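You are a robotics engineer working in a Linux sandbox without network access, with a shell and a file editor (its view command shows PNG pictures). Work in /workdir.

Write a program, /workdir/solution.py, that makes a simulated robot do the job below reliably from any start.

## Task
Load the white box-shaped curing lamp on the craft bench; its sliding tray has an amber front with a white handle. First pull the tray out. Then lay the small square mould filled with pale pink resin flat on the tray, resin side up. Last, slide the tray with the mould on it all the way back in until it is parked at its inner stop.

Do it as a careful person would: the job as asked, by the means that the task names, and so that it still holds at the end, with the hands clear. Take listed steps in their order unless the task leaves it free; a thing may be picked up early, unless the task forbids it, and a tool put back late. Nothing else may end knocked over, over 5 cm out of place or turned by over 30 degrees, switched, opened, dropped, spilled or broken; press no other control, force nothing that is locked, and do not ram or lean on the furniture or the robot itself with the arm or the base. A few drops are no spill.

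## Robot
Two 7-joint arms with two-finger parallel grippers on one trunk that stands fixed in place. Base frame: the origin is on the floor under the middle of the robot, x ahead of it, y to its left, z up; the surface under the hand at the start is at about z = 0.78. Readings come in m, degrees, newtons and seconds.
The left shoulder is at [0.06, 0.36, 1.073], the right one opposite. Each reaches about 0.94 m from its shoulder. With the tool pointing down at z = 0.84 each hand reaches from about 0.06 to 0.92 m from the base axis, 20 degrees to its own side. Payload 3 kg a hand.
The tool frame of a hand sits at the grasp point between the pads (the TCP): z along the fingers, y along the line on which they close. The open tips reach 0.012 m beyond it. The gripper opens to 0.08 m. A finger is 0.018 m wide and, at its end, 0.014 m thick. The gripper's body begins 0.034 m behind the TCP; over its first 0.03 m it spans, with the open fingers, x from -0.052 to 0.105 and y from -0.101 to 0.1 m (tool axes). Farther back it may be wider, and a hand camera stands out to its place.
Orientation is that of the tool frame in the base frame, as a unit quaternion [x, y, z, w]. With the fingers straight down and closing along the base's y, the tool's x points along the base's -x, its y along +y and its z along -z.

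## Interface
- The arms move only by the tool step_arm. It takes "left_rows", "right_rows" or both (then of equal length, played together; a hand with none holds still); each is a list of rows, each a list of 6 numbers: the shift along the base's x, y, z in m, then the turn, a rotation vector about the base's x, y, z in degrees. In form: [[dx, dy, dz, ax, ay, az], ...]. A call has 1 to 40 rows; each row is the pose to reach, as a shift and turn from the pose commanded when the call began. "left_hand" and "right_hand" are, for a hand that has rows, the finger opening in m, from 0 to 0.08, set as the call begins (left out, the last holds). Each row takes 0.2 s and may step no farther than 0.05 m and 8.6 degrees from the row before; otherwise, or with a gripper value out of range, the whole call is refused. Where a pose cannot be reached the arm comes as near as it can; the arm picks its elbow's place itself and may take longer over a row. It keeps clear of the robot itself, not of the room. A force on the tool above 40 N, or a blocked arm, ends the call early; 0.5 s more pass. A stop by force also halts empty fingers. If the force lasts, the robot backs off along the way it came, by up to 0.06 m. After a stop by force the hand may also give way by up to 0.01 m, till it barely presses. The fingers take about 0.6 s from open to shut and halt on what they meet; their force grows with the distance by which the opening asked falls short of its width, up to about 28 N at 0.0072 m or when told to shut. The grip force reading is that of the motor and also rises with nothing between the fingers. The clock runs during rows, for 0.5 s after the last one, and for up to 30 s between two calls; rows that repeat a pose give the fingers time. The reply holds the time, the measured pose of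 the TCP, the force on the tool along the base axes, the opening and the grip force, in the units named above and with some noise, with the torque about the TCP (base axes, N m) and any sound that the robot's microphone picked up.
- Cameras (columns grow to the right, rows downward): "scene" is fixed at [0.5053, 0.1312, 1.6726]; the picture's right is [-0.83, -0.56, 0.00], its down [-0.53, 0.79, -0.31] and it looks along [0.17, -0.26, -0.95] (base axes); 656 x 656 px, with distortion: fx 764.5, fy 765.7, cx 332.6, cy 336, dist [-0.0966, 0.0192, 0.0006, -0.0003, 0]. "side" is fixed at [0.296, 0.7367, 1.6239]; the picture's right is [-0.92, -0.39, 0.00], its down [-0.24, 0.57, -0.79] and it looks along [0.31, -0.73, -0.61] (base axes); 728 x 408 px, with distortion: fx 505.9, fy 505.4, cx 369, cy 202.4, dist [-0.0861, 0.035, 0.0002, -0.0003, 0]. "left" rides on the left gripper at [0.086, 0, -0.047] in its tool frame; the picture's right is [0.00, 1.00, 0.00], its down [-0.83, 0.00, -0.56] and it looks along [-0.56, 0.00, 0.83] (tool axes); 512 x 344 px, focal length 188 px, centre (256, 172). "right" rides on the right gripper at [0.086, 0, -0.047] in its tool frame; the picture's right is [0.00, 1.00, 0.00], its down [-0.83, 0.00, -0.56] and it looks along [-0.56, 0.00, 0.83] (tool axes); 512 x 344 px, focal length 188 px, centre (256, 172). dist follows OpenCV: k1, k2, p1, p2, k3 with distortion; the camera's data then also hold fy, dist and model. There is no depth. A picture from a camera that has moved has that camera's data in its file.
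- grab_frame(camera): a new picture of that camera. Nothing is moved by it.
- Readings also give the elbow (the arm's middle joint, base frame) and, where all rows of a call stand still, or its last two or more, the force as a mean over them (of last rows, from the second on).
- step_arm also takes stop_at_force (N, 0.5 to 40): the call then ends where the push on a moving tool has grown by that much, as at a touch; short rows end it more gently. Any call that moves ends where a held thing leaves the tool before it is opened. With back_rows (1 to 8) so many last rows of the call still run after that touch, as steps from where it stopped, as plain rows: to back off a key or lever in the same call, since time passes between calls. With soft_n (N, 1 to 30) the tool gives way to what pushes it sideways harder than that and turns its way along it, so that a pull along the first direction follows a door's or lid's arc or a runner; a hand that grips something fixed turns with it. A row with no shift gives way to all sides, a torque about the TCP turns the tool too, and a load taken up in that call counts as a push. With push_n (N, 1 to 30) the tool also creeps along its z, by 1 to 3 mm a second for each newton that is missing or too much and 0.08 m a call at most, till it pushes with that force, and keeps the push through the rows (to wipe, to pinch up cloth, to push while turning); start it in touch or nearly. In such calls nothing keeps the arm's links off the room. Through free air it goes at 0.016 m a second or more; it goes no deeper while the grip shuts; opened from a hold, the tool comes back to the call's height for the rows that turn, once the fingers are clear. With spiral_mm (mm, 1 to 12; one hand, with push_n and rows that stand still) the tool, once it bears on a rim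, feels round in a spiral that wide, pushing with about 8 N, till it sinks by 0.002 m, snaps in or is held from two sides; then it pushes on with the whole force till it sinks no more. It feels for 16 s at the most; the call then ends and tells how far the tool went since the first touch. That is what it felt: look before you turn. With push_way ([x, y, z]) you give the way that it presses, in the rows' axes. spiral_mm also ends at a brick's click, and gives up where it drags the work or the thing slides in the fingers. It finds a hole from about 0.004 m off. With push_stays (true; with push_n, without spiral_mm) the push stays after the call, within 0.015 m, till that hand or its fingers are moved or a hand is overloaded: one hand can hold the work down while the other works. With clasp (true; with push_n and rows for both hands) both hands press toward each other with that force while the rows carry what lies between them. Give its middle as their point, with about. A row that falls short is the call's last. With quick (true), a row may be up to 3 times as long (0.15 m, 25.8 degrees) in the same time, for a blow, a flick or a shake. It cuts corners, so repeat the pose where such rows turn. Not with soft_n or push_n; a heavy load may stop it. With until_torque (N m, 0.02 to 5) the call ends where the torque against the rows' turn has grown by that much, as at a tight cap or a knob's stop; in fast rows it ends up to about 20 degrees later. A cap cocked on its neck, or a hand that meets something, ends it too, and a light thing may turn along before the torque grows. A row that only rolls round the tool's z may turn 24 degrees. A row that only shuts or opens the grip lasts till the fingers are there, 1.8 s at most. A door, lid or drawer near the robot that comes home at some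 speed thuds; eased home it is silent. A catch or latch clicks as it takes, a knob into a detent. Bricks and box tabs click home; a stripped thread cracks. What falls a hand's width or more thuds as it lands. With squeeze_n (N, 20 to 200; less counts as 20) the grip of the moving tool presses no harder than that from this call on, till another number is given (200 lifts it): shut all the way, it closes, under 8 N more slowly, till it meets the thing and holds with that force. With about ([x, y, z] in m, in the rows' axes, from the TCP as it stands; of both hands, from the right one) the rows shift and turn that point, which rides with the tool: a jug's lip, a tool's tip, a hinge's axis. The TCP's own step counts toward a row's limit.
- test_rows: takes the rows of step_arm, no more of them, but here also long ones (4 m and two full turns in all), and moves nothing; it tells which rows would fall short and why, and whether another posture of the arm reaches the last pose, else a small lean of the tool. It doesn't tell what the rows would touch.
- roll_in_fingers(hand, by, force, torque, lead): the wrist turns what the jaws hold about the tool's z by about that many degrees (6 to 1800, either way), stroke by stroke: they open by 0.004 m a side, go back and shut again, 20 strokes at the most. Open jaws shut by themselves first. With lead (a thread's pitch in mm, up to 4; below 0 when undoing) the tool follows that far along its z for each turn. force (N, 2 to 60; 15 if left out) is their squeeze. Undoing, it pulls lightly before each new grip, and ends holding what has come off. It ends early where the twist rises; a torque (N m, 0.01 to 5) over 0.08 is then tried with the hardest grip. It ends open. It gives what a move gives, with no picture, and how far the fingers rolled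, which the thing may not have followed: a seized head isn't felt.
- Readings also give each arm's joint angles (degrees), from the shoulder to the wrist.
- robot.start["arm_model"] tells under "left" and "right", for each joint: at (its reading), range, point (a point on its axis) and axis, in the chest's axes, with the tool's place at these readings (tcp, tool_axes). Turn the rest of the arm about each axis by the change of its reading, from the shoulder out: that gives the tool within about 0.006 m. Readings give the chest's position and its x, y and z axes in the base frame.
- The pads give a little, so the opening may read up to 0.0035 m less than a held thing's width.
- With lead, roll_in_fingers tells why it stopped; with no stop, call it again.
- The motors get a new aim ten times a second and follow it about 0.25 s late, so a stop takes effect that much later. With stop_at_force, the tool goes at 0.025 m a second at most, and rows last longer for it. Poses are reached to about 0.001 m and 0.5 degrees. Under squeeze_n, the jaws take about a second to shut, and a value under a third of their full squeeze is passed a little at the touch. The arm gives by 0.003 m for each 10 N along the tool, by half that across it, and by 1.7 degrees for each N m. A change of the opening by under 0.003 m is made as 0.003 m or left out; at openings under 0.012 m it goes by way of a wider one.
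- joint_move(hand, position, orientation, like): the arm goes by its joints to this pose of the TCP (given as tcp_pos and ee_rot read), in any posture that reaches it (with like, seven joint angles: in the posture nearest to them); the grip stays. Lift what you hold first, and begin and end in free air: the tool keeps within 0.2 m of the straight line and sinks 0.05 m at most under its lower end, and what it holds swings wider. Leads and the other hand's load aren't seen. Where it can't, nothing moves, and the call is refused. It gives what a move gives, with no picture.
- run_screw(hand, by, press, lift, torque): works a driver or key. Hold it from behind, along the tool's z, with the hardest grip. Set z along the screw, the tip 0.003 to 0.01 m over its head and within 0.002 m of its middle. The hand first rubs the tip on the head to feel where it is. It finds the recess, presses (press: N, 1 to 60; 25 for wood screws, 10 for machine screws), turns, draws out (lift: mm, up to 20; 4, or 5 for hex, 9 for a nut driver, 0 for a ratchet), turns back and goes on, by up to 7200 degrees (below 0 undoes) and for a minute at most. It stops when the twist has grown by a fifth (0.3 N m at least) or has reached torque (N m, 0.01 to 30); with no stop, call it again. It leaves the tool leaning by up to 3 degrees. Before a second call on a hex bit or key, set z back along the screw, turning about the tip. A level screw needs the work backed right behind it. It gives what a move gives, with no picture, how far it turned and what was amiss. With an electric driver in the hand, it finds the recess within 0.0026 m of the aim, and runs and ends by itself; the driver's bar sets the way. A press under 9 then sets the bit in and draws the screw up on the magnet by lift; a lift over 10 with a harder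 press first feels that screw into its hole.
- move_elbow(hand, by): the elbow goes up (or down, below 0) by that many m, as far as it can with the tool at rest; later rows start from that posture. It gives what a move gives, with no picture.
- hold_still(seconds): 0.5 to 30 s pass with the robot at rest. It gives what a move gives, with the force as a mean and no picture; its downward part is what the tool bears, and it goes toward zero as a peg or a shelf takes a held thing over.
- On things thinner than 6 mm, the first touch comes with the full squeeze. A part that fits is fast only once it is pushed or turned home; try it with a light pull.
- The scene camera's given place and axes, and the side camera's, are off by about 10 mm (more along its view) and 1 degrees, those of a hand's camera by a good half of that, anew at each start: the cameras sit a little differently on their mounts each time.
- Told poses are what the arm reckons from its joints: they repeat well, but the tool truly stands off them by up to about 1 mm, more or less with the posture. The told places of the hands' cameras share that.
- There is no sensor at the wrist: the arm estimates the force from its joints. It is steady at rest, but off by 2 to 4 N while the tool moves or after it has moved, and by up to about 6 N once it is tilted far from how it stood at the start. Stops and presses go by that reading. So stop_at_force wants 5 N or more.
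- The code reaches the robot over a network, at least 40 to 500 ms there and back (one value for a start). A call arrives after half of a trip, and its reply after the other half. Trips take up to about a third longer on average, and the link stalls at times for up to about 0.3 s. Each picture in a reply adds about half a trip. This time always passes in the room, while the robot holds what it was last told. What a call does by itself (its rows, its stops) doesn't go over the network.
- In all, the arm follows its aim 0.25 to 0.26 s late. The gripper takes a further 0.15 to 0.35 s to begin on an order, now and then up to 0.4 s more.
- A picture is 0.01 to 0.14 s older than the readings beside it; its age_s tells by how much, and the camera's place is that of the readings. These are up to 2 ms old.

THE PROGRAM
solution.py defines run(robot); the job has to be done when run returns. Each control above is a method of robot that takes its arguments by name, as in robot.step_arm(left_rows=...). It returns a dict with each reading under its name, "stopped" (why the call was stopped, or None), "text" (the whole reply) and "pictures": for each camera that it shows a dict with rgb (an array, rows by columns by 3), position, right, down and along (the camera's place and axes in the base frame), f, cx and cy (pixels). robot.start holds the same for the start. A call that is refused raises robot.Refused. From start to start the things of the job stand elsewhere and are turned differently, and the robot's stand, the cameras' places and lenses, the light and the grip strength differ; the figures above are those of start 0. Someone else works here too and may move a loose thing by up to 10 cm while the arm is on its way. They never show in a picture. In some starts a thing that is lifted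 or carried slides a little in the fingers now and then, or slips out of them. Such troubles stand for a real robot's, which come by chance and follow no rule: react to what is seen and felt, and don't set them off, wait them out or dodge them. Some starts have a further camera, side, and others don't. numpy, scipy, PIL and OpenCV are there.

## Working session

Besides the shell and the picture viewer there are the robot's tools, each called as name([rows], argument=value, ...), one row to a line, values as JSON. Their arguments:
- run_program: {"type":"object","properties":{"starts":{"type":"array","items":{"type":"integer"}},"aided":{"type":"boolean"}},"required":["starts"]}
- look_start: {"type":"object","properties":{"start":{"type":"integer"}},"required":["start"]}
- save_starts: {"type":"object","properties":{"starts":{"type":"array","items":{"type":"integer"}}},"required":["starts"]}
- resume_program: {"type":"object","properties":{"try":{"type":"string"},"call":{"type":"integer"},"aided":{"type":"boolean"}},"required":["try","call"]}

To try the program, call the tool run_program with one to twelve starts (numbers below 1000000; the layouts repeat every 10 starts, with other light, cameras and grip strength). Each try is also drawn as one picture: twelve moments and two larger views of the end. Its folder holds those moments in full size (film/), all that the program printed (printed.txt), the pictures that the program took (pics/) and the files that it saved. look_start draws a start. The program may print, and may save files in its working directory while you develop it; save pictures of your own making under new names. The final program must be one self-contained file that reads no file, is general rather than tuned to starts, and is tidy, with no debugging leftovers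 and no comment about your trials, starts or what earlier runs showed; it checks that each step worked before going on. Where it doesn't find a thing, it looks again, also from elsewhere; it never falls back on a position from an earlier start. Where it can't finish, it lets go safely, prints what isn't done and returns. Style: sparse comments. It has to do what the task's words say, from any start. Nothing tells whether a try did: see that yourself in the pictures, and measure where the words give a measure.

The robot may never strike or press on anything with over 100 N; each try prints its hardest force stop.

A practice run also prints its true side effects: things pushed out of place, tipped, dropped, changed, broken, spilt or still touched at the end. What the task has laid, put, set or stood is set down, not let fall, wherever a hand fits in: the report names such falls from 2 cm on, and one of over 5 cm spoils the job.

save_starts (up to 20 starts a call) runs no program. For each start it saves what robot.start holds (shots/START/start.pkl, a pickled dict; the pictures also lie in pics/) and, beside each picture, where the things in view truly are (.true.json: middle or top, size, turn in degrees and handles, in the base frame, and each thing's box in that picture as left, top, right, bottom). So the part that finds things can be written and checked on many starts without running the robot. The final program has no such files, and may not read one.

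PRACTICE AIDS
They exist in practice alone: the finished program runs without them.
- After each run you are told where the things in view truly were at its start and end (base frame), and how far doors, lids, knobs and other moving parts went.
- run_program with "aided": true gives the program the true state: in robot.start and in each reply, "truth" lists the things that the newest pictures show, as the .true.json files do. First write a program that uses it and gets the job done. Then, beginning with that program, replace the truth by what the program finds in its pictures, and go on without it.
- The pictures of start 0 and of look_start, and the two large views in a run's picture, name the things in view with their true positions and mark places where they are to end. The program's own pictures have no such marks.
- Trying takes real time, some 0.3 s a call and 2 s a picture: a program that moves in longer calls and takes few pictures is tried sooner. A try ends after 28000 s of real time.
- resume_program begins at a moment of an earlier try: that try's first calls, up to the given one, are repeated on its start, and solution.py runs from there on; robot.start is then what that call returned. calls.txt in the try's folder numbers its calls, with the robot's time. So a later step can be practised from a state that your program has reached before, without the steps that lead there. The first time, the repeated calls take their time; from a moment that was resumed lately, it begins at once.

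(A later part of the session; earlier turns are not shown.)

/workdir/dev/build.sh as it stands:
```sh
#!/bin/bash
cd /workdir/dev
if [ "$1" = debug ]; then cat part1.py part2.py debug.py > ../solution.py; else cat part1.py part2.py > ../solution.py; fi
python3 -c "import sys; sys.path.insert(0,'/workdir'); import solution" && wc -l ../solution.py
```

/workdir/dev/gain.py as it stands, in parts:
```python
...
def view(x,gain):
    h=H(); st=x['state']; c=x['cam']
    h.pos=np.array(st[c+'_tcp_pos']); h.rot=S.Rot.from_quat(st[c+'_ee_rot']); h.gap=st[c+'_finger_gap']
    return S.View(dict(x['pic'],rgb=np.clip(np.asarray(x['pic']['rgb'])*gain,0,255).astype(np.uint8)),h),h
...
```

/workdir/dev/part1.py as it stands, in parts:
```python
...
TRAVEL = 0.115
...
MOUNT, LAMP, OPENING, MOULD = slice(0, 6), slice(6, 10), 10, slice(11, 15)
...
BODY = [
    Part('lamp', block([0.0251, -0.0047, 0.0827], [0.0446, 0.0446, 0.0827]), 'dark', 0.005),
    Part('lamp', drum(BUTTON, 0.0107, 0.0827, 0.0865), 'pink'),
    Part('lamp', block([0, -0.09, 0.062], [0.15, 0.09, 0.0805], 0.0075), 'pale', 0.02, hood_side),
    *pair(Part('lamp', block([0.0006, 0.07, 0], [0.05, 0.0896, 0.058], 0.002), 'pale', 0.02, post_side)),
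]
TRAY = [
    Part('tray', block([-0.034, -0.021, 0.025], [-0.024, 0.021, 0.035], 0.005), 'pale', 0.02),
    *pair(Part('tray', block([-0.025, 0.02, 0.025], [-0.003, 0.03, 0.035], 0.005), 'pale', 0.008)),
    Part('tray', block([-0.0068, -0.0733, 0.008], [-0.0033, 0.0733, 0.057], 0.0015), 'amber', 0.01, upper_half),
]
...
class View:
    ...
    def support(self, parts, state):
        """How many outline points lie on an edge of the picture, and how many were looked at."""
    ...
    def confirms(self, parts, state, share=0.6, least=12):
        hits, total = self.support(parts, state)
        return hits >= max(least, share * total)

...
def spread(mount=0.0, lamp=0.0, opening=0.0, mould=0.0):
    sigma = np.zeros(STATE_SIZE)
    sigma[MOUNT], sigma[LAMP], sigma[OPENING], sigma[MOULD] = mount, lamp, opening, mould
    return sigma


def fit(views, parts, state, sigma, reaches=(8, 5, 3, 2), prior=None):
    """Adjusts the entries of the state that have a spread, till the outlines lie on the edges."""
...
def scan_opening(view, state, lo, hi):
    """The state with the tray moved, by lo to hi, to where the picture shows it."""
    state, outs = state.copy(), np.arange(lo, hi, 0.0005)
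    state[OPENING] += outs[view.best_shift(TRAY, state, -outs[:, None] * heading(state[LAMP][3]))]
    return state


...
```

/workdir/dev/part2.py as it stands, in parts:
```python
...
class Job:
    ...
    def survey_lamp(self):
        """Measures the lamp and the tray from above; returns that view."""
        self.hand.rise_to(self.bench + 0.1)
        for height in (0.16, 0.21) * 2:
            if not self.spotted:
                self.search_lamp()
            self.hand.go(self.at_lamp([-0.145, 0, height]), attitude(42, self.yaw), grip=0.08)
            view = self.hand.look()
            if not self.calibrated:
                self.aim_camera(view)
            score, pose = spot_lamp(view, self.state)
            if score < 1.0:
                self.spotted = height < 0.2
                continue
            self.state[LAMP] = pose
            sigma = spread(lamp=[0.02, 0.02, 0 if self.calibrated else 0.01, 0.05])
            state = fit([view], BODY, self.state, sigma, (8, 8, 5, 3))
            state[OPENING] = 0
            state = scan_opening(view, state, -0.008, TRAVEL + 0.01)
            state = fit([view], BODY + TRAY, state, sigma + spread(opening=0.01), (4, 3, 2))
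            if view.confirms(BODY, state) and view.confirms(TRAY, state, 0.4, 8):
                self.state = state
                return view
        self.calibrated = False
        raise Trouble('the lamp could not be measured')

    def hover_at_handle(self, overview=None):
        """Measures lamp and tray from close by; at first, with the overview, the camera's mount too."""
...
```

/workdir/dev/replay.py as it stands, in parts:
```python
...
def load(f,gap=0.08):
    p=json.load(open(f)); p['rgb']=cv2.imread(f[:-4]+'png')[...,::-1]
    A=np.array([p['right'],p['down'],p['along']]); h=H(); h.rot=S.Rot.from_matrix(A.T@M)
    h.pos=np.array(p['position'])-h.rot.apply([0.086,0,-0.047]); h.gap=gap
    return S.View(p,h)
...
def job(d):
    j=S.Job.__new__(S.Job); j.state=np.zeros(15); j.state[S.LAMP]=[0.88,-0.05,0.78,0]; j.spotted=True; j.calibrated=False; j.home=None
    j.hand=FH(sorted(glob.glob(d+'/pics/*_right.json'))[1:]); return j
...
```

View /tmp/a.png

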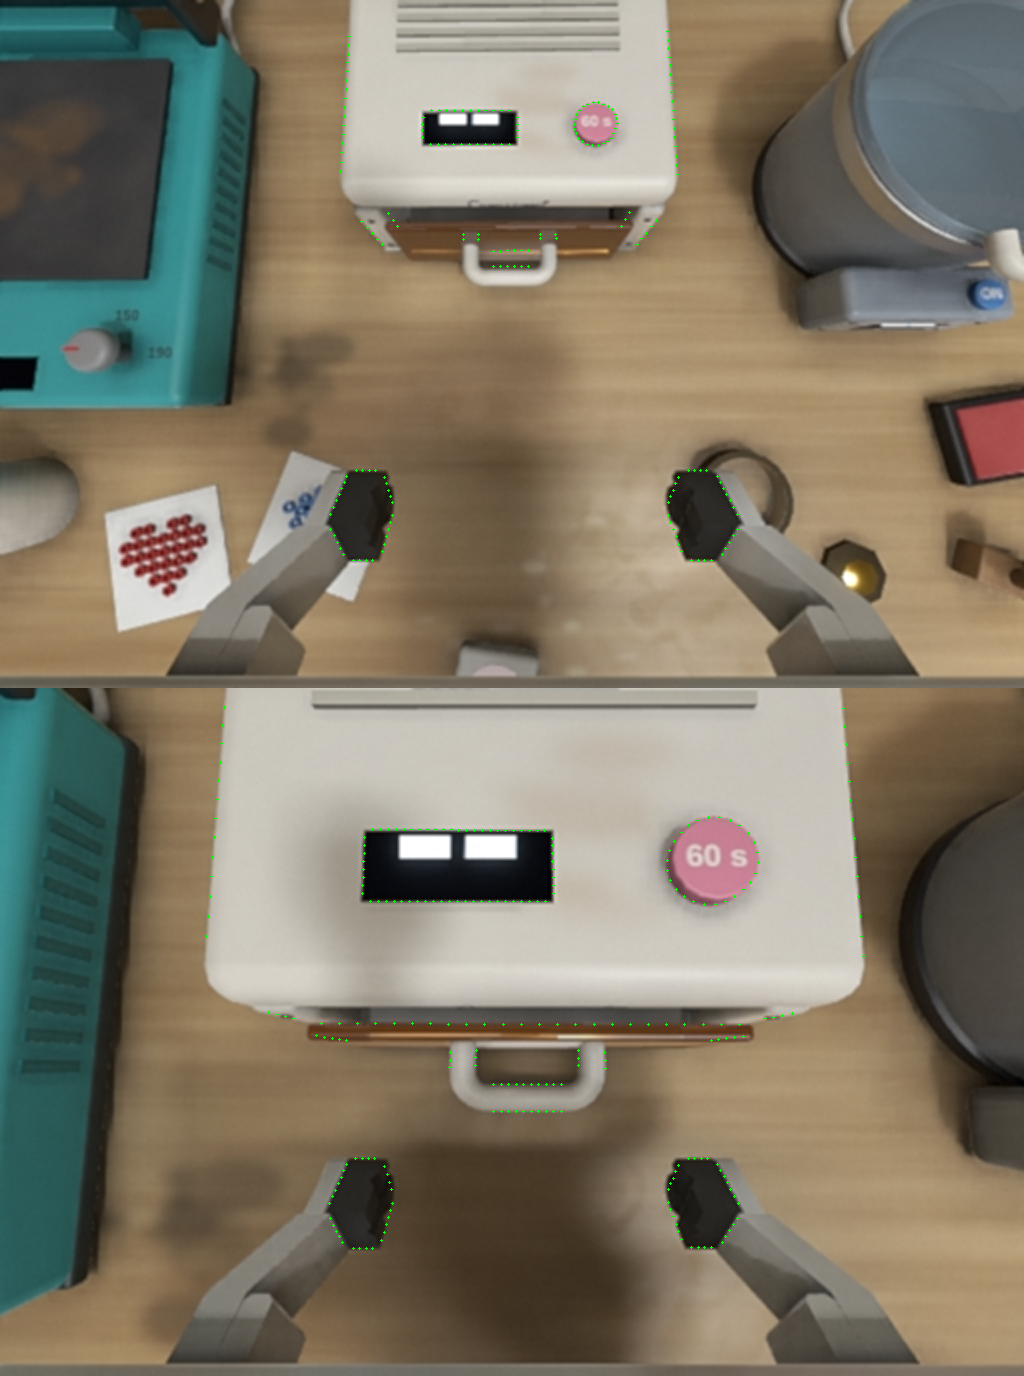

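```bash
cd /workdir && cat > dev/replay_all.py <<'E'
from replay import *
from multiprocessing import Pool
def one(d):
    j=job(d); v=load(j.hand.fs[0])
    try:
        o=j.survey_lamp(); a=j.opening; n=len(j.hand.fs); so=o.support(S.TRAY,j.state)
        j.hover_at_handle(o); v=j.hand.view; t=v.support(S.TRAY,j.state); b=v.support(S.BODY+S.TRAY,j.state)
        return d,a*1e3,j.opening*1e3,so[0]/so[1],t[0]/t[1],b[0]/b[1],(j.bench-0.78)*1e3
    except Exception as e: return d,str(e)
ds=[d for d in sorted(glob.glob('/workdir/runs/0*_start*')) if d.split('/')[-1][:3] in ('026','028','036','040','046')]
with Pool(2) as p: r=p.map(one,ds)
print([x for x in r if len(x)==2])
a=np.array([x[1:] for x in r if len(x)>2]); print(len(a)); print(np.percentile(a,[0,5,50,95,100],axis=0).round(2))
E
cd dev && python3 replay_all.py && cd .. && python3 - <<'E'
p='dev/part2.py'
s=open(p).read()
old='''            state = scan_opening(view, state, -0.008, TRAVEL + 0.01)
            state = fit([view], BODY + TRAY, state, sigma + spread(opening=0.01), (4, 3, 2))
            if view.confirms(BODY, state) and view.confirms(TRAY, state, 0.4, 8):
                self.state = state
'''
new='''            state = scan_opening(view, state, -0.004, TRAVEL + 0.01)
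            state = fit([view], BODY + TRAY, state, sigma + spread(opening=0.01), (4, 3, 2))
            if view.confirms(BODY, state) and view.confirms(TRAY, state, 0.4, 8):
                state[OPENING] = np.clip(state[OPENING], 0, TRAVEL)
                self.state = state
'''
assert old in s
open(p,'w').write(s.replace(old,new))
E
dev/build.sh && cd dev && python3 replay_all.py
```

```text
multiprocessing.pool.RemoteTraceback: 
"""
Traceback (most recent call last):
  File "/workdir/dev/replay_all.py", line 4, in one
    j=job(d); v=load(j.hand.fs[0])
                     ~~~~~~~~~^^^
IndexError: list index out of range
"""

The above exception was the direct cause of the following exception:

Traceback (most recent call last):
  File "/workdir/dev/replay_all.py", line 11, in <module>
    with Pool(2) as p: r=p.map(one,ds)
                         ~~~~~^^^^^^^^
IndexError: list index out of range
bash: dev/build.sh: No such file or directory
```

```bash
cd /workdir && sed -i 's/; v=load(j.hand.fs\[0\])//' dev/replay_all.py && (cd dev && python3 replay_all.py) && python3 - <<'E'
p='dev/part2.py'
s=open(p).read()
old='''            state = scan_opening(view, state, -0.008, TRAVEL + 0.01)
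            state = fit([view], BODY + TRAY, state, sigma + spread(opening=0.01), (4, 3, 2))
            if view.confirms(BODY, state) and view.confirms(TRAY, state, 0.4, 8):
                self.state = state
'''
new='''            state = scan_opening(view, state, -0.004, TRAVEL + 0.01)
            state = fit([view], BODY + TRAY, state, sigma + spread(opening=0.01), (4, 3, 2))
            if view.confirms(BODY, state) and view.confirms(TRAY, state, 0.4, 8):
                state[OPENING] = np.clip(state[OPENING], 0, TRAVEL)
                self.state = state
'''
assert old in s
open(p,'w').write(s.replace(old,new))
E
dev/build.sh && cd dev && python3 replay_all.py
```

```text
[('/workdir/runs/026_start10', 'pop from empty list'), ('/workdir/runs/026_start11', 'pop from empty list'), ('/workdir/runs/026_start12', 'pop from empty list'), ('/workdir/runs/026_start13', 'pop from empty list'), ('/workdir/runs/026_start14', 'pop from empty list'), ('/workdir/runs/026_start15', 'pop from empty list'), ('/workdir/runs/026_start17', 'pop from empty list'), ('/workdir/runs/028_start30', 'pop from empty list'), ('/workdir/runs/028_start31', 'pop from empty list'), ('/workdir/runs/028_start32', 'pop from empty list'), ('/workdir/runs/028_start33', 'pop from empty list'), ('/workdir/runs/028_start34', 'pop from empty list'), ('/workdir/runs/028_start35', 'pop from empty list'), ('/workdir/runs/028_start36', 'pop from empty list'), ('/workdir/runs/028_start37', 'pop from empty list'), ('/workdir/runs/028_start38', 'pop from empty list'), ('/workdir/runs/028_start39', 'pop from empty list'), ('/workdir/runs/046_start60', 'the handle is not where it was')]
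29
[[-9.03 -0.09  0.62  0.73  0.89 -1.  ]
 [-1.07  0.02  0.76  0.77  0.89 -0.71]
 [-0.16  0.25  0.92  0.86  0.93  1.07]
 [ 0.14  0.46  0.98  0.92  0.96  2.52]
 [ 0.47  0.49  1.    0.92  0.97  2.92]]
1049 ../solution.py
[('/workdir/runs/026_start10', 'pop from empty list'), ('/workdir/runs/026_start11', 'pop from empty list'), ('/workdir/runs/026_start12', 'pop from empty list'), ('/workdir/runs/026_start13', 'pop from empty list'), ('/workdir/runs/026_start14', 'pop from empty list'), ('/workdir/runs/026_start15', 'pop from empty list'), ('/workdir/runs/026_start17', 'pop from empty list'), ('/workdir/runs/028_start30', 'pop from empty list'), ('/workdir/runs/028_start31', 'pop from empty list'), ('/workdir/runs/028_start32', 'pop from empty list'), ('/workdir/runs/028_start33', 'pop from empty list'), ('/workdir/runs/028_start34', 'pop from empty list'), ('/workdir/runs/028_start35', 'pop from empty list'), ('/workdir/runs/028_start36', 'pop from empty list'), ('/workdir/runs/028_start37', 'pop from empty list'), ('/workdir/runs/028_start38', 'pop from empty list'), ('/workdir/runs/028_start39', 'pop from empty list')]
30
[[ 0.   -0.08  0.6   0.73  0.89 -1.  ]
 [ 0.    0.02  0.64  0.77  0.89 -0.69]
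 [ 0.    0.24  0.92  0.86  0.93  1.13]
 [ 0.3   0.45  0.97  0.92  0.96  2.52]
 [ 0.47  0.51  0.98  0.92  0.97  2.91]]
```

run_program(starts=[70,71,72,73,74,75,76,77,78,79])

```text
start 70: the program ran to its end; ended at 119 s after 83 calls; force stops 0; side effects: none; picture: runs/047_start70/film.png
truly, at the start (base frame, m): curing tray middle [0.944, -0.05, 0.797], slid to 0.0 (shut 0.0, open 0.115); filled resin mould middle [0.625, -0.04, 0.785], turned -98.0 degrees; brooch middle [0.692, -0.27, 0.785], turned -90.0 degrees; rubber stamp middle [0.695, -0.36, 0.812], turned -112.0 degrees; bangle middle [0.74, -0.2, 0.786], turned -90.0 degrees; heart bead board middle [0.702, 0.175, 0.783], turned -76.0 degrees; fish bead board middle [0.722, 0.075, 0.783], turned -109.0 degrees; ink pad middle [0.78, -0.38, 0.787], turned -81.0 degrees; label roll middle [0.688, 0.32, 0.805], turned -90.0 degrees; label roll middle [0.738, 0.268, 0.805], turned -90.0 degrees; ultrasonic cleaner start button middle [0.864, -0.328, 0.828], slid to -0.0 (shut 0.0, open 0.002); order card middle [0.74, -0.5, 0.78], turned -90.0 degrees; heat press heat dial middle [0.832, 0.176, 0.838], turned to 0.0 degrees (shut 0.0, open 180.0); spent label roll middle [0.698, 0.388, 0.805], turned -90.0 degrees; ultrasonic cleaner lid middle [0.944, -0.3, 0.869], turned to -0.0 degrees (shut 0.0, open 100.0); ultrasonic cleaner middle [0.94, -0.3, 0.823], turned -90.0 degrees
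truly, at the end (base frame, m): curing tray middle [0.946, -0.05, 0.797], slid to 0.0 (shut 0.0, open 0.115); filled resin mould middle [0.981, -0.05, 0.794], turned -90.0 degrees; fish bead board middle [0.722, 0.075, 0.783], turned -109.0 degrees; bangle middle [0.74, -0.2, 0.786], turned -90.0 degrees; uv lamp start button middle [0.947, -0.095, 0.865], slid to -0.0 (shut 0.0, open 0.002); heat press heat dial middle [0.832, 0.176, 0.838], turned to 0.0 degrees (shut 0.0, open 180.0); brooch middle [0.692, -0.27, 0.785], turned -90.0 degrees; uv lamp middle [0.987, -0.05, 0.822], turned -90.0 degrees; heart bead board middle [0.702, 0.175, 0.783], turned -76.0 degrees; ultrasonic cleaner start button middle [0.864, -0.328, 0.828], slid to -0.0 (shut 0.0, open 0.002); ultrasonic cleaner lid middle [0.944, -0.3, 0.869], turned to -0.0 degrees (shut 0.0, open 100.0); rubber stamp middle [0.695, -0.36, 0.812], turned -112.0 degrees; label roll middle [0.738, 0.268, 0.805], turned -90.0 degrees; ultrasonic cleaner middle [0.94, -0.3, 0.823], turned -90.0 degrees; spent label roll middle [0.698, 0.388, 0.805], turned -90.0 degrees; label roll middle [0.688, 0.32, 0.805], turned -90.0 degrees
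truly, parts that move: curing tray slides from 0 (shut) to 115 (open) mm: 0 at the start, 0 to 114 on the way, 0 at the end; ultrasonic cleaner start button slides from 0 (shut) to 2 (open) mm: -0 at the start, -0 to -0 on the way, -0 at the end; heat press heat dial turns from 0 (shut) to 180 (open) degrees: 0 at the start, 0 to 0 on the way, 0 at the end; ultrasonic cleaner lid turns from 0 (shut) to 100 (open) degrees: -0 at the start, -0 to -0 on the way, -0 at the end; calculator clear key slides from 0 (shut) to 2 (open) mm: -0 at the start, -0 to -0 on the way, -0 at the end; uv lamp start button slides from 0 (shut) to 2 (open) mm: -0 at the start, -0 to -0 on the way, -0 at the end
Done.

start 71: the program ran to its end; ended at 102 s after 78 calls; force stops 0; side effects: none; picture: runs/047_start71/film.png
truly, at the start (base frame, m): curing tray middle [0.894, -0.1, 0.797], slid to 0.0 (shut 0.0, open 0.115); filled resin mould middle [0.574, -0.22, 0.785], turned -136.0 degrees; rubber stamp middle [0.645, -0.41, 0.812], turned -112.0 degrees; heart bead board middle [0.652, 0.125, 0.783], turned -76.0 degrees; brooch middle [0.642, -0.32, 0.785], turned -90.0 degrees; label roll middle [0.638, 0.27, 0.805], turned -90.0 degrees; label roll middle [0.688, 0.218, 0.805], turned -90.0 degrees; fish bead board middle [0.672, 0.025, 0.783], turned -109.0 degrees; ink pad middle [0.73, -0.43, 0.787], turned -81.0 degrees; bangle middle [0.69, -0.25, 0.786], turned -90.0 degrees; spent label roll middle [0.648, 0.338, 0.805], turned -90.0 degrees; heat press heat dial middle [0.782, 0.126, 0.838], turned to 0.0 degrees (shut 0.0, open 180.0); order card middle [0.69, -0.55, 0.78], turned -90.0 degrees; ultrasonic cleaner start button middle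 [0.814, -0.378, 0.828], slid to -0.0 (shut 0.0, open 0.002); heat press switch middle [0.774, 0.265, 0.83], turned to -0.0 degrees (shut 0.0, open 20.0); calculator clear key middle [0.639, -0.667, 0.798], slid to -0.0 (shut 0.0, open 0.002)
truly, at the end (base frame, m): curing tray middle [0.893, -0.101, 0.797], slid to 0.0 (shut 0.0, open 0.115); filled resin mould middle [0.928, -0.101, 0.794], turned -90.0 degrees; fish bead board middle [0.672, 0.025, 0.783], turned -109.0 degrees; uv lamp start button middle [0.894, -0.146, 0.865], slid to -0.0 (shut 0.0, open 0.002); bangle middle [0.69, -0.25, 0.786], turned -90.0 degrees; heat press heat dial middle [0.782, 0.126, 0.838], turned to 0.0 degrees (shut 0.0, open 180.0); heart bead board middle [0.652, 0.125, 0.783], turned -76.0 degrees; uv lamp middle [0.934, -0.101, 0.822], turned -91.0 degrees; brooch middle [0.642, -0.32, 0.785], turned -90.0 degrees; ultrasonic cleaner start button middle [0.814, -0.378, 0.828], slid to -0.0 (shut 0.0, open 0.002); ultrasonic cleaner lid middle [0.894, -0.35, 0.869], turned to -0.0 degrees (shut 0.0, open 100.0); spent label roll middle [0.648, 0.338, 0.805], turned -90.0 degrees; label roll middle [0.688, 0.218, 0.805], turned -90.0 degrees; rubber stamp middle [0.645, -0.41, 0.812], turned -112.0 degrees; pin back middle [0.66, 0.425, 0.786], turned -90.0 degrees; label roll middle [0.638, 0.27, 0.805], turned -90.0 degrees
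truly, parts that move: curing tray slides from 0 (shut) to 115 (open) mm: 0 at the start, 0 to 113.8 on the way, 0 at the end; heat press heat dial turns from 0 (shut) to 180 (open) degrees: 0 at the start, 0 to 0 on the way, 0 at the end; ultrasonic cleaner start button slides from 0 (shut) to 2 (open) mm: -0 at the start, -0 to -0 on the way, -0 at the end; heat press switch turns from 0 (shut) to 20 (open) degrees: -0 at the start, -0 to -0 on the way, -0 at the end; calculator clear key slides from 0 (shut) to 2 (open) mm: -0 at the start, -0 to -0 on the way, -0 at the end; calculator one key slides from 0 (shut) to 2 (open) mm: -0 at the start, -0 to -0 on the way, -0 at the end; calculator four key slides from 0 (shut) to 2 (open) mm: -0 at the start, -0 to -0 on the way, -0 at the end; ultrasonic cleaner lid turns from 0 (shut) to 100 (open) degrees: -0 at the start, -0 to -0 on the way, -0 at the end
Done.

start 72: the program ran to its end; ended at 114 s after 81 calls; force stops 0; side effects: none; picture: runs/047_start72/film.png
truly, at the start (base frame, m): curing tray middle [0.894, 0.0, 0.797], slid to 0.0 (shut 0.0, open 0.115); filled resin mould middle [0.58, -0.082, 0.785], turned -47.0 degrees; heart bead board middle [0.652, 0.225, 0.783], turned -76.0 degrees; heat press heat dial middle [0.782, 0.226, 0.838], turned to 0.0 degrees (shut 0.0, open 180.0); label roll middle [0.688, 0.318, 0.805], turned -90.0 degrees; rubber stamp middle [0.645, -0.31, 0.812], turned -112.0 degrees; fish bead board middle [0.672, 0.125, 0.783], turned -109.0 degrees; brooch middle [0.642, -0.22, 0.785], turned -90.0 degrees; bangle middle [0.69, -0.15, 0.786], turned -90.0 degrees; label roll middle [0.638, 0.37, 0.805], turned -90.0 degrees; ultrasonic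 cleaner start button middle [0.814, -0.278, 0.828], slid to -0.0 (shut 0.0, open 0.002); ink pad middle [0.73, -0.33, 0.787], turned -81.0 degrees; heat press switch middle [0.774, 0.365, 0.83], turned to -0.0 degrees (shut 0.0, open 20.0); ultrasonic cleaner lid middle [0.894, -0.25, 0.869], turned to -0.0 degrees (shut 0.0, open 100.0); spent label roll middle [0.648, 0.438, 0.805], turned -90.0 degrees; ultrasonic cleaner middle [0.89, -0.25, 0.823], turned -90.0 degrees
truly, at the end (base frame, m): curing tray middle [0.896, -0.001, 0.797], slid to 0.0 (shut 0.0, open 0.115); filled resin mould middle [0.931, -0.005, 0.794], turned -1.0 degrees; fish bead board middle [0.672, 0.125, 0.783], turned -109.0 degrees; uv lamp start button middle [0.896, -0.046, 0.865], slid to -0.0 (shut 0.0, open 0.002); bangle middle [0.69, -0.15, 0.786], turned -90.0 degrees; heat press heat dial middle [0.782, 0.226, 0.838], turned to 0.0 degrees (shut 0.0, open 180.0); heart bead board middle [0.652, 0.225, 0.783], turned -76.0 degrees; brooch middle [0.642, -0.22, 0.785], turned -90.0 degrees; uv lamp middle [0.937, -0.001, 0.822], turned -91.0 degrees; label roll middle [0.638, 0.37, 0.805], turned -90.0 degrees; spent label roll middle [0.648, 0.438, 0.805], turned -90.0 degrees; ultrasonic cleaner start button middle [0.814, -0.278, 0.828], slid to -0.0 (shut 0.0, open 0.002); ultrasonic cleaner lid middle [0.894, -0.25, 0.869], turned to -0.0 degrees (shut 0.0, open 100.0); label roll middle [0.688, 0.318, 0.805], turned -90.0 degrees; rubber stamp middle [0.645, -0.31, 0.812], turned -112.0 degrees; ultrasonic cleaner middle [0.89, -0.25, 0.823], turned -90.0 degrees
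truly, parts that move: curing tray slides from 0 (shut) to 115 (open) mm: 0 at the start, 0 to 115 on the way, 0 at the end; heat press heat dial turns from 0 (shut) to 180 (open) degrees: 0 at the start, 0 to 0 on the way, 0 at the end; ultrasonic cleaner start button slides from 0 (shut) to 2 (open) mm: -0 at the start, -0 to -0 on the way, -0 at the end; heat press switch turns from 0 (shut) to 20 (open) degrees: -0 at the start, -0 to -0 on the way, -0 at the end; ultrasonic cleaner lid turns from 0 (shut) to 100 (open) degrees: -0 at the start, -0 to -0 on the way, -0 at the end; uv lamp start button slides from 0 (shut) to 2 (open) mm: -0 at the start, -0 to -0 on the way, -0 at the end; calculator one key slides from 0 (shut) to 2 (open) mm: -0 at the start, -0 to -0 on the way, -0 at the end; calculator clear key slides from 0 (shut) to 2 (open) mm: -0 at the start, -0 to -0 on the way, -0 at the end
Done.

start 73: the program ran to its end; ended at 174 s after 132 calls; force stops 0; side effects: none; picture: runs/047_start73/film.png
truly, at the start (base frame, m): curing tray middle [0.894, -0.05, 0.797], slid to 0.0 (shut 0.0, open 0.115); filled resin mould middle [0.46, -0.019, 0.785], turned 148.0 degrees; rubber stamp middle [0.645, -0.36, 0.812], turned -112.0 degrees; brooch middle [0.642, -0.27, 0.785], turned -90.0 degrees; heart bead board middle [0.652, 0.175, 0.783], turned -76.0 degrees; fish bead board middle [0.672, 0.075, 0.783], turned -109.0 degrees; label roll middle [0.688, 0.268, 0.805], turned -90.0 degrees; bangle middle [0.69, -0.2, 0.786], turned -90.0 degrees; label roll middle [0.638, 0.32, 0.805], turned -90.0 degrees; heat press heat dial middle [0.782, 0.176, 0.838], turned to 0.0 degrees (shut 0.0, open 180.0); ink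 pad middle [0.73, -0.38, 0.787], turned -81.0 degrees; ultrasonic cleaner start button middle [0.814, -0.328, 0.828], slid to -0.0 (shut 0.0, open 0.002); spent label roll middle [0.648, 0.388, 0.805], turned -90.0 degrees; heat press switch middle [0.774, 0.315, 0.83], turned to -0.0 degrees (shut 0.0, open 20.0); order card middle [0.69, -0.5, 0.78], turned -90.0 degrees; ultrasonic cleaner lid middle [0.894, -0.3, 0.869], turned to -0.0 degrees (shut 0.0, open 100.0)
truly, at the end (base frame, m): curing tray middle [0.896, -0.049, 0.797], slid to 0.0 (shut 0.0, open 0.115); filled resin mould middle [0.93, -0.05, 0.794], turned 179.0 degrees; fish bead board middle [0.672, 0.075, 0.783], turned -109.0 degrees; uv lamp start button middle [0.897, -0.094, 0.865], slid to -0.0 (shut 0.0, open 0.002); bangle middle [0.69, -0.2, 0.786], turned -90.0 degrees; heat press heat dial middle [0.782, 0.176, 0.838], turned to 0.0 degrees (shut 0.0, open 180.0); heart bead board middle [0.652, 0.175, 0.783], turned -76.0 degrees; uv lamp middle [0.938, -0.05, 0.822], turned -91.0 degrees; brooch middle [0.642, -0.27, 0.785], turned -90.0 degrees; spent label roll middle [0.648, 0.388, 0.805], turned -90.0 degrees; ultrasonic cleaner start button middle [0.814, -0.328, 0.828], slid to -0.0 (shut 0.0, open 0.002); ultrasonic cleaner lid middle [0.894, -0.3, 0.869], turned to -0.0 degrees (shut 0.0, open 100.0); label roll middle [0.638, 0.32, 0.805], turned -90.0 degrees; label roll middle [0.688, 0.268, 0.805], turned -90.0 degrees; rubber stamp middle [0.645, -0.36, 0.812], turned -112.0 degrees; pin back middle [0.66, 0.475, 0.786], turned -90.0 degrees
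truly, parts that move: curing tray slides from 0 (shut) to 115 (open) mm: 0 at the start, 0 to 111.7 on the way, 0 at the end; heat press heat dial turns from 0 (shut) to 180 (open) degrees: 0 at the start, 0 to 0 on the way, 0 at the end; ultrasonic cleaner start button slides from 0 (shut) to 2 (open) mm: -0 at the start, -0 to -0 on the way, -0 at the end; heat press switch turns from 0 (shut) to 20 (open) degrees: -0 at the start, -0 to -0 on the way, -0 at the end; ultrasonic cleaner lid turns from 0 (shut) to 100 (open) degrees: -0 at the start, -0 to -0 on the way, -0 at the end; press lever turns from 0 (shut) to 32 (open) degrees: -0 at the start, -0 to -0 on the way, -0 at the end; uv lamp start button slides from 0 (shut) to 2 (open) mm: -0 at the start, -0 to -0 on the way, -0 at the end
Setback: the mould is not where it was
Setback: stopped in row 8 (right hand): the held thing left the tool; the commanded pose is now the measured one
Done.

start 74: the program ran to its end; ended at 131 s after 80 calls; force stops 0; side effects: none; picture: runs/047_start74/film.png
truly, at the start (base frame, m): curing tray middle [0.894, -0.05, 0.797], slid to 0.0 (shut 0.0, open 0.115); filled resin mould middle [0.463, -0.143, 0.785], turned -78.0 degrees; curing tray bed top [0.915, -0.05, 0.789], turned -90.0 degrees; heat press heat dial middle [0.782, 0.176, 0.838], turned to 0.0 degrees (shut 0.0, open 180.0); rubber stamp middle [0.645, -0.36, 0.812], turned -112.0 degrees; heart bead board middle [0.652, 0.175, 0.783], turned -76.0 degrees; label roll middle [0.688, 0.268, 0.805], turned -90.0 degrees; brooch middle [0.642, -0.27, 0.785], turned -90.0 degrees; fish bead board middle [0.672, 0.075, 0.783], turned -109.0 degrees; label roll middle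 [0.638, 0.32, 0.805], turned -90.0 degrees; heat press switch middle [0.774, 0.315, 0.83], turned to -0.0 degrees (shut 0.0, open 20.0); bangle middle [0.69, -0.2, 0.786], turned -90.0 degrees; ink pad middle [0.73, -0.38, 0.787], turned -81.0 degrees; spent label roll middle [0.648, 0.388, 0.805], turned -90.0 degrees; heat press middle [0.883, 0.24, 0.821], turned -90.0 degrees; order card middle [0.69, -0.5, 0.78], turned -90.0 degrees
truly, at the end (base frame, m): curing tray middle [0.894, -0.051, 0.797], slid to 0.0 (shut 0.0, open 0.115); filled resin mould middle [0.928, -0.052, 0.794], turned -91.0 degrees; curing tray bed top [0.915, -0.051, 0.789], turned -91.0 degrees; fish bead board middle [0.672, 0.075, 0.783], turned -109.0 degrees; uv lamp start button middle [0.894, -0.096, 0.865], slid to -0.0 (shut 0.0, open 0.002); bangle middle [0.69, -0.2, 0.786], turned -90.0 degrees; heat press heat dial middle [0.782, 0.176, 0.838], turned to 0.0 degrees (shut 0.0, open 180.0); brooch middle [0.642, -0.27, 0.785], turned -90.0 degrees; heart bead board middle [0.652, 0.175, 0.783], turned -76.0 degrees; uv lamp middle [0.935, -0.051, 0.822], turned -91.0 degrees; spent label roll middle [0.648, 0.388, 0.805], turned -90.0 degrees; ultrasonic cleaner start button middle [0.814, -0.328, 0.828], slid to -0.0 (shut 0.0, open 0.002); ultrasonic cleaner lid middle [0.894, -0.3, 0.869], turned to -0.0 degrees (shut 0.0, open 100.0); label roll middle [0.638, 0.32, 0.805], turned -90.0 degrees; rubber stamp middle [0.645, -0.36, 0.812], turned -112.0 degrees; label roll middle [0.688, 0.268, 0.805], turned -90.0 degrees
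truly, parts that move: curing tray slides from 0 (shut) to 115 (open) mm: 0 at the start, 0 to 113.3 on the way, 0 at the end; heat press heat dial turns from 0 (shut) to 180 (open) degrees: 0 at the start, 0 to 0 on the way, 0 at the end; heat press switch turns from 0 (shut) to 20 (open) degrees: -0 at the start, -0 to -0 on the way, -0 at the end; ultrasonic cleaner start button slides from 0 (shut) to 2 (open) mm: -0 at the start, -0 to -0 on the way, -0 at the end; press lever turns from 0 (shut) to 32 (open) degrees: -0 at the start, -0 to -0 on the way, -0 at the end; calculator clear key slides from 0 (shut) to 2 (open) mm: -0 at the start, -0 to -0 on the way, -0 at the end; calculator one key slides from 0 (shut) to 2 (open) mm: -0 at the start, -0 to -0 on the way, -0 at the end; ultrasonic cleaner lid turns from 0 (shut) to 100 (open) degrees: -0 at the start, -0 to -0 on the way, -0 at the end
Done.

start 75: the program ran to its end; ended at 106 s after 81 calls; force stops 0; side effects: none; picture: runs/047_start75/film.png
truly, at the start (base frame, m): curing tray middle [0.894, -0.05, 0.797], slid to 0.0 (shut 0.0, open 0.115); filled resin mould middle [0.605, -0.101, 0.785], turned 58.0 degrees; heart bead board middle [0.652, 0.175, 0.783], turned -76.0 degrees; fish bead board middle [0.672, 0.075, 0.783], turned -109.0 degrees; rubber stamp middle [0.645, -0.36, 0.812], turned -112.0 degrees; label roll middle [0.688, 0.268, 0.805], turned -90.0 degrees; heat press heat dial middle [0.782, 0.176, 0.838], turned to 0.0 degrees (shut 0.0, open 180.0); label roll middle [0.638, 0.32, 0.805], turned -90.0 degrees; brooch middle [0.642, -0.27, 0.785], turned -90.0 degrees; heat press switch middle [0.774, 0.315, 0.83], turned to -0.0 degrees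 (shut 0.0, open 20.0); spent label roll middle [0.648, 0.388, 0.805], turned -90.0 degrees; ink pad middle [0.73, -0.38, 0.787], turned -81.0 degrees; bangle middle [0.69, -0.2, 0.786], turned -90.0 degrees; order card middle [0.69, -0.5, 0.78], turned -90.0 degrees; ultrasonic cleaner start button middle [0.814, -0.328, 0.828], slid to -0.0 (shut 0.0, open 0.002); calculator clear key middle [0.639, -0.617, 0.798], slid to -0.0 (shut 0.0, open 0.002)
truly, at the end (base frame, m): curing tray middle [0.895, -0.05, 0.797], slid to 0.0 (shut 0.0, open 0.115); filled resin mould middle [0.929, -0.051, 0.794], turned 89.0 degrees; fish bead board middle [0.672, 0.075, 0.783], turned -109.0 degrees; uv lamp start button middle [0.896, -0.095, 0.865], slid to -0.0 (shut 0.0, open 0.002); bangle middle [0.69, -0.2, 0.786], turned -90.0 degrees; heat press heat dial middle [0.782, 0.176, 0.838], turned to 0.0 degrees (shut 0.0, open 180.0); uv lamp middle [0.936, -0.051, 0.822], turned -91.0 degrees; heart bead board middle [0.652, 0.175, 0.783], turned -76.0 degrees; brooch middle [0.642, -0.27, 0.785], turned -90.0 degrees; spent label roll middle [0.648, 0.388, 0.805], turned -90.0 degrees; ultrasonic cleaner start button middle [0.814, -0.328, 0.828], slid to -0.0 (shut 0.0, open 0.002); ultrasonic cleaner lid middle [0.894, -0.3, 0.869], turned to -0.0 degrees (shut 0.0, open 100.0); label roll middle [0.638, 0.32, 0.805], turned -90.0 degrees; label roll middle [0.688, 0.268, 0.805], turned -90.0 degrees; rubber stamp middle [0.645, -0.36, 0.812], turned -112.0 degrees; ultrasonic cleaner middle [0.89, -0.3, 0.823], turned -90.0 degrees
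truly, parts that move: curing tray slides from 0 (shut) to 115 (open) mm: 0 at the start, 0 to 112.5 on the way, 0 at the end; heat press heat dial turns from 0 (shut) to 180 (open) degrees: 0 at the start, 0 to 0 on the way, 0 at the end; heat press switch turns from 0 (shut) to 20 (open) degrees: -0 at the start, -0 to -0 on the way, -0 at the end; ultrasonic cleaner start button slides from 0 (shut) to 2 (open) mm: -0 at the start, -0 to -0 on the way, -0 at the end; calculator clear key slides from 0 (shut) to 2 (open) mm: -0 at the start, -0 to -0 on the way, -0 at the end; press lever turns from 0 (shut) to 32 (open) degrees: -0 at the start, -0 to -0 on the way, -0 at the end; ultrasonic cleaner lid turns from 0 (shut) to 100 (open) degrees: -0 at the start, -0 to -0 on the way, -0 at the end; uv lamp start button slides from 0 (shut) to 2 (open) mm: -0 at the start, -0 to -0 on the way, -0 at the end
Done.

start 76: the program ran to its end; ended at 151 s after 96 calls; force stops 0; side effects: none; picture: runs/047_start76/film.png
truly, at the start (base frame, m): curing tray middle [0.894, -0.1, 0.797], slid to 0.0 (shut 0.0, open 0.115); filled resin mould middle [0.565, -0.213, 0.785], turned 93.0 degrees; rubber stamp middle [0.645, -0.41, 0.812], turned -112.0 degrees; brooch middle [0.642, -0.32, 0.785], turned -90.0 degrees; bangle middle [0.69, -0.25, 0.786], turned -90.0 degrees; ink pad middle [0.73, -0.43, 0.787], turned -81.0 degrees; heart bead board middle [0.652, 0.125, 0.783], turned -76.0 degrees; fish bead board middle [0.672, 0.025, 0.783], turned -109.0 degrees; ultrasonic cleaner start button middle [0.814, -0.378, 0.828], slid to -0.0 (shut 0.0, open 0.002); order card middle [0.69, -0.55, 0.78], turned -90.0 degrees; label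 roll middle [0.688, 0.218, 0.805], turned -90.0 degrees; label roll middle [0.638, 0.27, 0.805], turned -90.0 degrees; heat press heat dial middle [0.782, 0.126, 0.838], turned to 0.0 degrees (shut 0.0, open 180.0); ultrasonic cleaner lid middle [0.894, -0.35, 0.869], turned to -0.0 degrees (shut 0.0, open 100.0); spent label roll middle [0.648, 0.338, 0.805], turned -90.0 degrees; calculator clear key middle [0.639, -0.667, 0.798], slid to -0.0 (shut 0.0, open 0.002)
truly, at the end (base frame, m): curing tray middle [0.892, -0.099, 0.797], slid to 0.0 (shut 0.0, open 0.115); filled resin mould middle [0.925, -0.1, 0.794], turned 88.0 degrees; fish bead board middle [0.672, 0.025, 0.783], turned -109.0 degrees; uv lamp start button middle [0.892, -0.144, 0.865], slid to -0.0 (shut 0.0, open 0.002); bangle middle [0.69, -0.25, 0.786], turned -90.0 degrees; heat press heat dial middle [0.782, 0.126, 0.838], turned to 0.0 degrees (shut 0.0, open 180.0); heart bead board middle [0.652, 0.125, 0.783], turned -76.0 degrees; uv lamp middle [0.933, -0.1, 0.822], turned -91.0 degrees; brooch middle [0.642, -0.32, 0.785], turned -90.0 degrees; ultrasonic cleaner start button middle [0.814, -0.378, 0.828], slid to -0.0 (shut 0.0, open 0.002); spent label roll middle [0.648, 0.338, 0.805], turned -90.0 degrees; ultrasonic cleaner lid middle [0.894, -0.35, 0.869], turned to -0.0 degrees (shut 0.0, open 100.0); label roll middle [0.688, 0.218, 0.805], turned -90.0 degrees; press lever middle [0.783, 0.53, 0.996], turned to -0.0 degrees (shut 0.0, open 32.0); pin back middle [0.66, 0.425, 0.786], turned -90.0 degrees; rubber stamp middle [0.645, -0.41, 0.812], turned -112.0 degrees
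truly, parts that move: curing tray slides from 0 (shut) to 115 (open) mm: 0 at the start, 0 to 113.4 on the way, 0 at the end; ultrasonic cleaner start button slides from 0 (shut) to 2 (open) mm: -0 at the start, -0 to -0 on the way, -0 at the end; heat press heat dial turns from 0 (shut) to 180 (open) degrees: 0 at the start, 0 to 0 on the way, 0 at the end; ultrasonic cleaner lid turns from 0 (shut) to 100 (open) degrees: -0 at the start, -0 to -0 on the way, -0 at the end; calculator clear key slides from 0 (shut) to 2 (open) mm: -0 at the start, -0 to -0 on the way, -0 at the end; press lever turns from 0 (shut) to 32 (open) degrees: -0 at the start, -0 to -0 on the way, -0 at the end; calculator one key slides from 0 (shut) to 2 (open) mm: -0 at the start, -0 to -0 on the way, -0 at the end; uv lamp start button slides from 0 (shut) to 2 (open) mm: -0 at the start, -0 to -0 on the way, -0 at the end
Setback: the mould is not where it was
Done.

start 77: the program ran to its end; ended at 136 s after 99 calls; force stops 0; side effects: none; picture: runs/047_start77/film.png
truly, at the start (base frame, m): curing tray middle [0.894, -0.1, 0.797], slid to 0.0 (shut 0.0, open 0.115); filled resin mould middle [0.465, -0.121, 0.785], turned -124.0 degrees; heart bead board middle [0.652, 0.125, 0.783], turned -76.0 degrees; fish bead board middle [0.672, 0.025, 0.783], turned -109.0 degrees; rubber stamp middle [0.645, -0.41, 0.812], turned -112.0 degrees; label roll middle [0.638, 0.27, 0.805], turned -90.0 degrees; label roll middle [0.688, 0.218, 0.805], turned -90.0 degrees; brooch middle [0.642, -0.32, 0.785], turned -90.0 degrees; heat press heat dial middle [0.782, 0.126, 0.838], turned to 0.0 degrees (shut 0.0, open 180.0); bangle middle [0.69, -0.25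, 0.786], turned -90.0 degrees; ink pad middle [0.73, -0.43, 0.787], turned -81.0 degrees; spent label roll middle [0.648, 0.338, 0.805], turned -90.0 degrees; ultrasonic cleaner start button middle [0.814, -0.378, 0.828], slid to -0.0 (shut 0.0, open 0.002); heat press switch middle [0.774, 0.265, 0.83], turned to -0.0 degrees (shut 0.0, open 20.0); order card middle [0.69, -0.55, 0.78], turned -90.0 degrees; ultrasonic cleaner lid middle [0.894, -0.35, 0.869], turned to -0.0 degrees (shut 0.0, open 100.0)
truly, at the end (base frame, m): curing tray middle [0.895, -0.101, 0.797], slid to 0.0 (shut 0.0, open 0.115); filled resin mould middle [0.929, -0.102, 0.794], turned -91.0 degrees; fish bead board middle [0.672, 0.025, 0.783], turned -109.0 degrees; uv lamp start button middle [0.895, -0.146, 0.865], slid to -0.0 (shut 0.0, open 0.002); bangle middle [0.69, -0.25, 0.786], turned -90.0 degrees; heat press heat dial middle [0.782, 0.126, 0.838], turned to 0.0 degrees (shut 0.0, open 180.0); brooch middle [0.642, -0.32, 0.785], turned -90.0 degrees; heart bead board middle [0.652, 0.125, 0.783], turned -76.0 degrees; uv lamp middle [0.936, -0.102, 0.822], turned -91.0 degrees; ultrasonic cleaner start button middle [0.814, -0.378, 0.828], slid to -0.0 (shut 0.0, open 0.002); ultrasonic cleaner lid middle [0.894, -0.35, 0.869], turned to -0.0 degrees (shut 0.0, open 100.0); spent label roll middle [0.648, 0.338, 0.805], turned -90.0 degrees; rubber stamp middle [0.645, -0.41, 0.812], turned -112.0 degrees; label roll middle [0.688, 0.218, 0.805], turned -90.0 degrees; pin back middle [0.66, 0.425, 0.786], turned -90.0 degrees; label roll middle [0.638, 0.27, 0.805], turned -90.0 degrees
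truly, parts that move: curing tray slides from 0 (shut) to 115 (open) mm: 0 at the start, 0 to 113.5 on the way, 0 at the end; heat press heat dial turns from 0 (shut) to 180 (open) degrees: 0 at the start, 0 to 0 on the way, 0 at the end; ultrasonic cleaner start button slides from 0 (shut) to 2 (open) mm: -0 at the start, -0 to -0 on the way, -0 at the end; heat press switch turns from 0 (shut) to 20 (open) degrees: -0 at the start, -0 to -0 on the way, -0 at the end; ultrasonic cleaner lid turns from 0 (shut) to 100 (open) degrees: -0 at the start, -0 to -0 on the way, -0 at the end; uv lamp start button slides from 0 (shut) to 2 (open) mm: -0 at the start, -0 to -0 on the way, -0 at the end
Setback: the mould is not where it was
Done.

start 78: the program ran to its end; ended at 116 s after 83 calls; force stops 0; side effects: none; picture: runs/047_start78/film.png
truly, at the start (base frame, m): curing tray middle [0.944, -0.05, 0.797], slid to 0.0 (shut 0.0, open 0.115); filled resin mould middle [0.554, -0.043, 0.785], turned -21.0 degrees; rubber stamp middle [0.695, -0.36, 0.812], turned -112.0 degrees; brooch middle [0.692, -0.27, 0.785], turned -90.0 degrees; heart bead board middle [0.702, 0.175, 0.783], turned -76.0 degrees; label roll middle [0.688, 0.32, 0.805], turned -90.0 degrees; fish bead board middle [0.722, 0.075, 0.783], turned -109.0 degrees; label roll middle [0.738, 0.268, 0.805], turned -90.0 degrees; bangle middle [0.74, -0.2, 0.786], turned -90.0 degrees; heat press heat dial middle [0.832, 0.176, 0.838], turned to 0.0 degrees (shut 0.0, open 180.0); ink pad middle [0.78, -0.38, 0.787], turned -81.0 degrees; spent label roll middle [0.698, 0.388, 0.805], turned -90.0 degrees; order card middle [0.74, -0.5, 0.78], turned -90.0 degrees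; heat press switch middle [0.824, 0.315, 0.83], turned to -0.0 degrees (shut 0.0, open 20.0); ultrasonic cleaner start button middle [0.864, -0.328, 0.828], slid to -0.0 (shut 0.0, open 0.002); calculator clear key middle [0.689, -0.617, 0.798], slid to -0.0 (shut 0.0, open 0.002)
truly, at the end (base frame, m): curing tray middle [0.944, -0.051, 0.797], slid to 0.0 (shut 0.0, open 0.115); filled resin mould middle [0.98, -0.051, 0.794], turned 0.0 degrees; fish bead board middle [0.722, 0.075, 0.783], turned -109.0 degrees; uv lamp start button middle [0.945, -0.096, 0.865], slid to -0.0 (shut 0.0, open 0.002); bangle middle [0.74, -0.2, 0.786], turned -90.0 degrees; heat press heat dial middle [0.832, 0.176, 0.838], turned to 0.0 degrees (shut 0.0, open 180.0); brooch middle [0.692, -0.27, 0.785], turned -90.0 degrees; heart bead board middle [0.702, 0.175, 0.783], turned -76.0 degrees; uv lamp middle [0.985, -0.051, 0.822], turned -91.0 degrees; ultrasonic cleaner start button middle [0.864, -0.328, 0.828], slid to -0.0 (shut 0.0, open 0.002); ultrasonic cleaner lid middle [0.944, -0.3, 0.869], turned to -0.0 degrees (shut 0.0, open 100.0); rubber stamp middle [0.695, -0.36, 0.812], turned -112.0 degrees; label roll middle [0.738, 0.268, 0.805], turned -90.0 degrees; ultrasonic cleaner middle [0.94, -0.3, 0.823], turned -90.0 degrees; spent label roll middle [0.698, 0.388, 0.805], turned -90.0 degrees; label roll middle [0.688, 0.32, 0.805], turned -90.0 degrees
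truly, parts that move: curing tray slides from 0 (shut) to 115 (open) mm: 0 at the start, 0 to 115 on the way, 0 at the end; heat press heat dial turns from 0 (shut) to 180 (open) degrees: 0 at the start, 0 to 0 on the way, 0 at the end; heat press switch turns from 0 (shut) to 20 (open) degrees: -0 at the start, -0 to -0 on the way, -0 at the end; ultrasonic cleaner start button slides from 0 (shut) to 2 (open) mm: -0 at the start, -0 to -0 on the way, -0 at the end; calculator clear key slides from 0 (shut) to 2 (open) mm: -0 at the start, -0 to -0 on the way, -0 at the end; press lever turns from 0 (shut) to 32 (open) degrees: -0 at the start, -0 to -0 on the way, -0 at the end; ultrasonic cleaner lid turns from 0 (shut) to 100 (open) degrees: -0 at the start, -0 to -0 on the way, -0 at the end; uv lamp start button slides from 0 (shut) to 2 (open) mm: -0 at the start, -0 to -0 on the way, -0 at the end
Done.

start 79: the program ran to its end; ended at 141 s after 81 calls; force stops 0; side effects: none; picture: runs/047_start79/film.png
truly, at the start (base frame, m): curing tray middle [0.894, 0.0, 0.797], slid to 0.0 (shut 0.0, open 0.115); filled resin mould middle [0.545, -0.102, 0.785], turned 113.0 degrees; heat press heat dial middle [0.782, 0.226, 0.838], turned to 0.0 degrees (shut 0.0, open 180.0); heart bead board middle [0.652, 0.225, 0.783], turned -76.0 degrees; fish bead board middle [0.672, 0.125, 0.783], turned -109.0 degrees; label roll middle [0.688, 0.318, 0.805], turned -90.0 degrees; rubber stamp middle [0.645, -0.31, 0.812], turned -112.0 degrees; brooch middle [0.642, -0.22, 0.785], turned -90.0 degrees; label roll middle [0.638, 0.37, 0.805], turned -90.0 degrees; heat press switch middle [0.774, 0.365, 0.83], turned to -0.0 degrees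 (shut 0.0, open 20.0); ink pad middle [0.73, -0.33, 0.787], turned -81.0 degrees; bangle middle [0.69, -0.15, 0.786], turned -90.0 degrees; ultrasonic cleaner start button middle [0.814, -0.278, 0.828], slid to -0.0 (shut 0.0, open 0.002); heat press middle [0.883, 0.29, 0.821], turned -90.0 degrees; spent label roll middle [0.648, 0.438, 0.805], turned -90.0 degrees; order card middle [0.69, -0.45, 0.78], turned -90.0 degrees
truly, at the end (base frame, m): curing tray middle [0.892, 0.0, 0.797], slid to 0.0 (shut 0.0, open 0.115); filled resin mould middle [0.926, -0.001, 0.794], turned 89.0 degrees; fish bead board middle [0.672, 0.125, 0.783], turned -109.0 degrees; uv lamp start button middle [0.893, -0.045, 0.865], slid to -0.0 (shut 0.0, open 0.002); bangle middle [0.69, -0.15, 0.786], turned -90.0 degrees; heat press heat dial middle [0.782, 0.226, 0.838], turned to 0.0 degrees (shut 0.0, open 180.0); heart bead board middle [0.652, 0.225, 0.783], turned -76.0 degrees; uv lamp middle [0.933, -0.001, 0.822], turned -91.0 degrees; brooch middle [0.642, -0.22, 0.785], turned -90.0 degrees; label roll middle [0.638, 0.37, 0.805], turned -90.0 degrees; spent label roll middle [0.648, 0.438, 0.805], turned -90.0 degrees; ultrasonic cleaner start button middle [0.814, -0.278, 0.828], slid to -0.0 (shut 0.0, open 0.002); ultrasonic cleaner lid middle [0.894, -0.25, 0.869], turned to -0.0 degrees (shut 0.0, open 100.0); label roll middle [0.688, 0.318, 0.805], turned -90.0 degrees; rubber stamp middle [0.645, -0.31, 0.812], turned -112.0 degrees; ultrasonic cleaner middle [0.89, -0.25, 0.823], turned -90.0 degrees
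truly, parts that move: curing tray slides from 0 (shut) to 115 (open) mm: 0 at the start, 0 to 114 on the way, 0 at the end; heat press heat dial turns from 0 (shut) to 180 (open) degrees: 0 at the start, 0 to 0 on the way, 0 at the end; heat press switch turns from 0 (shut) to 20 (open) degrees: -0 at the start, -0 to -0 on the way, -0 at the end; ultrasonic cleaner start button slides from 0 (shut) to 2 (open) mm: -0 at the start, -0 to -0 on the way, -0 at the end; ultrasonic cleaner lid turns from 0 (shut) to 100 (open) degrees: -0 at the start, -0 to -0 on the way, -0 at the end; calculator clear key slides from 0 (shut) to 2 (open) mm: -0 at the start, -0 to -0 on the way, -0 at the end; calculator one key slides from 0 (shut) to 2 (open) mm: -0 at the start, -0 to -0 on the way, -0 at the end; uv lamp start button slides from 0 (shut) to 2 (open) mm: -0 at the start, -0 to -0 on the way, -0 at the end
Done.
```

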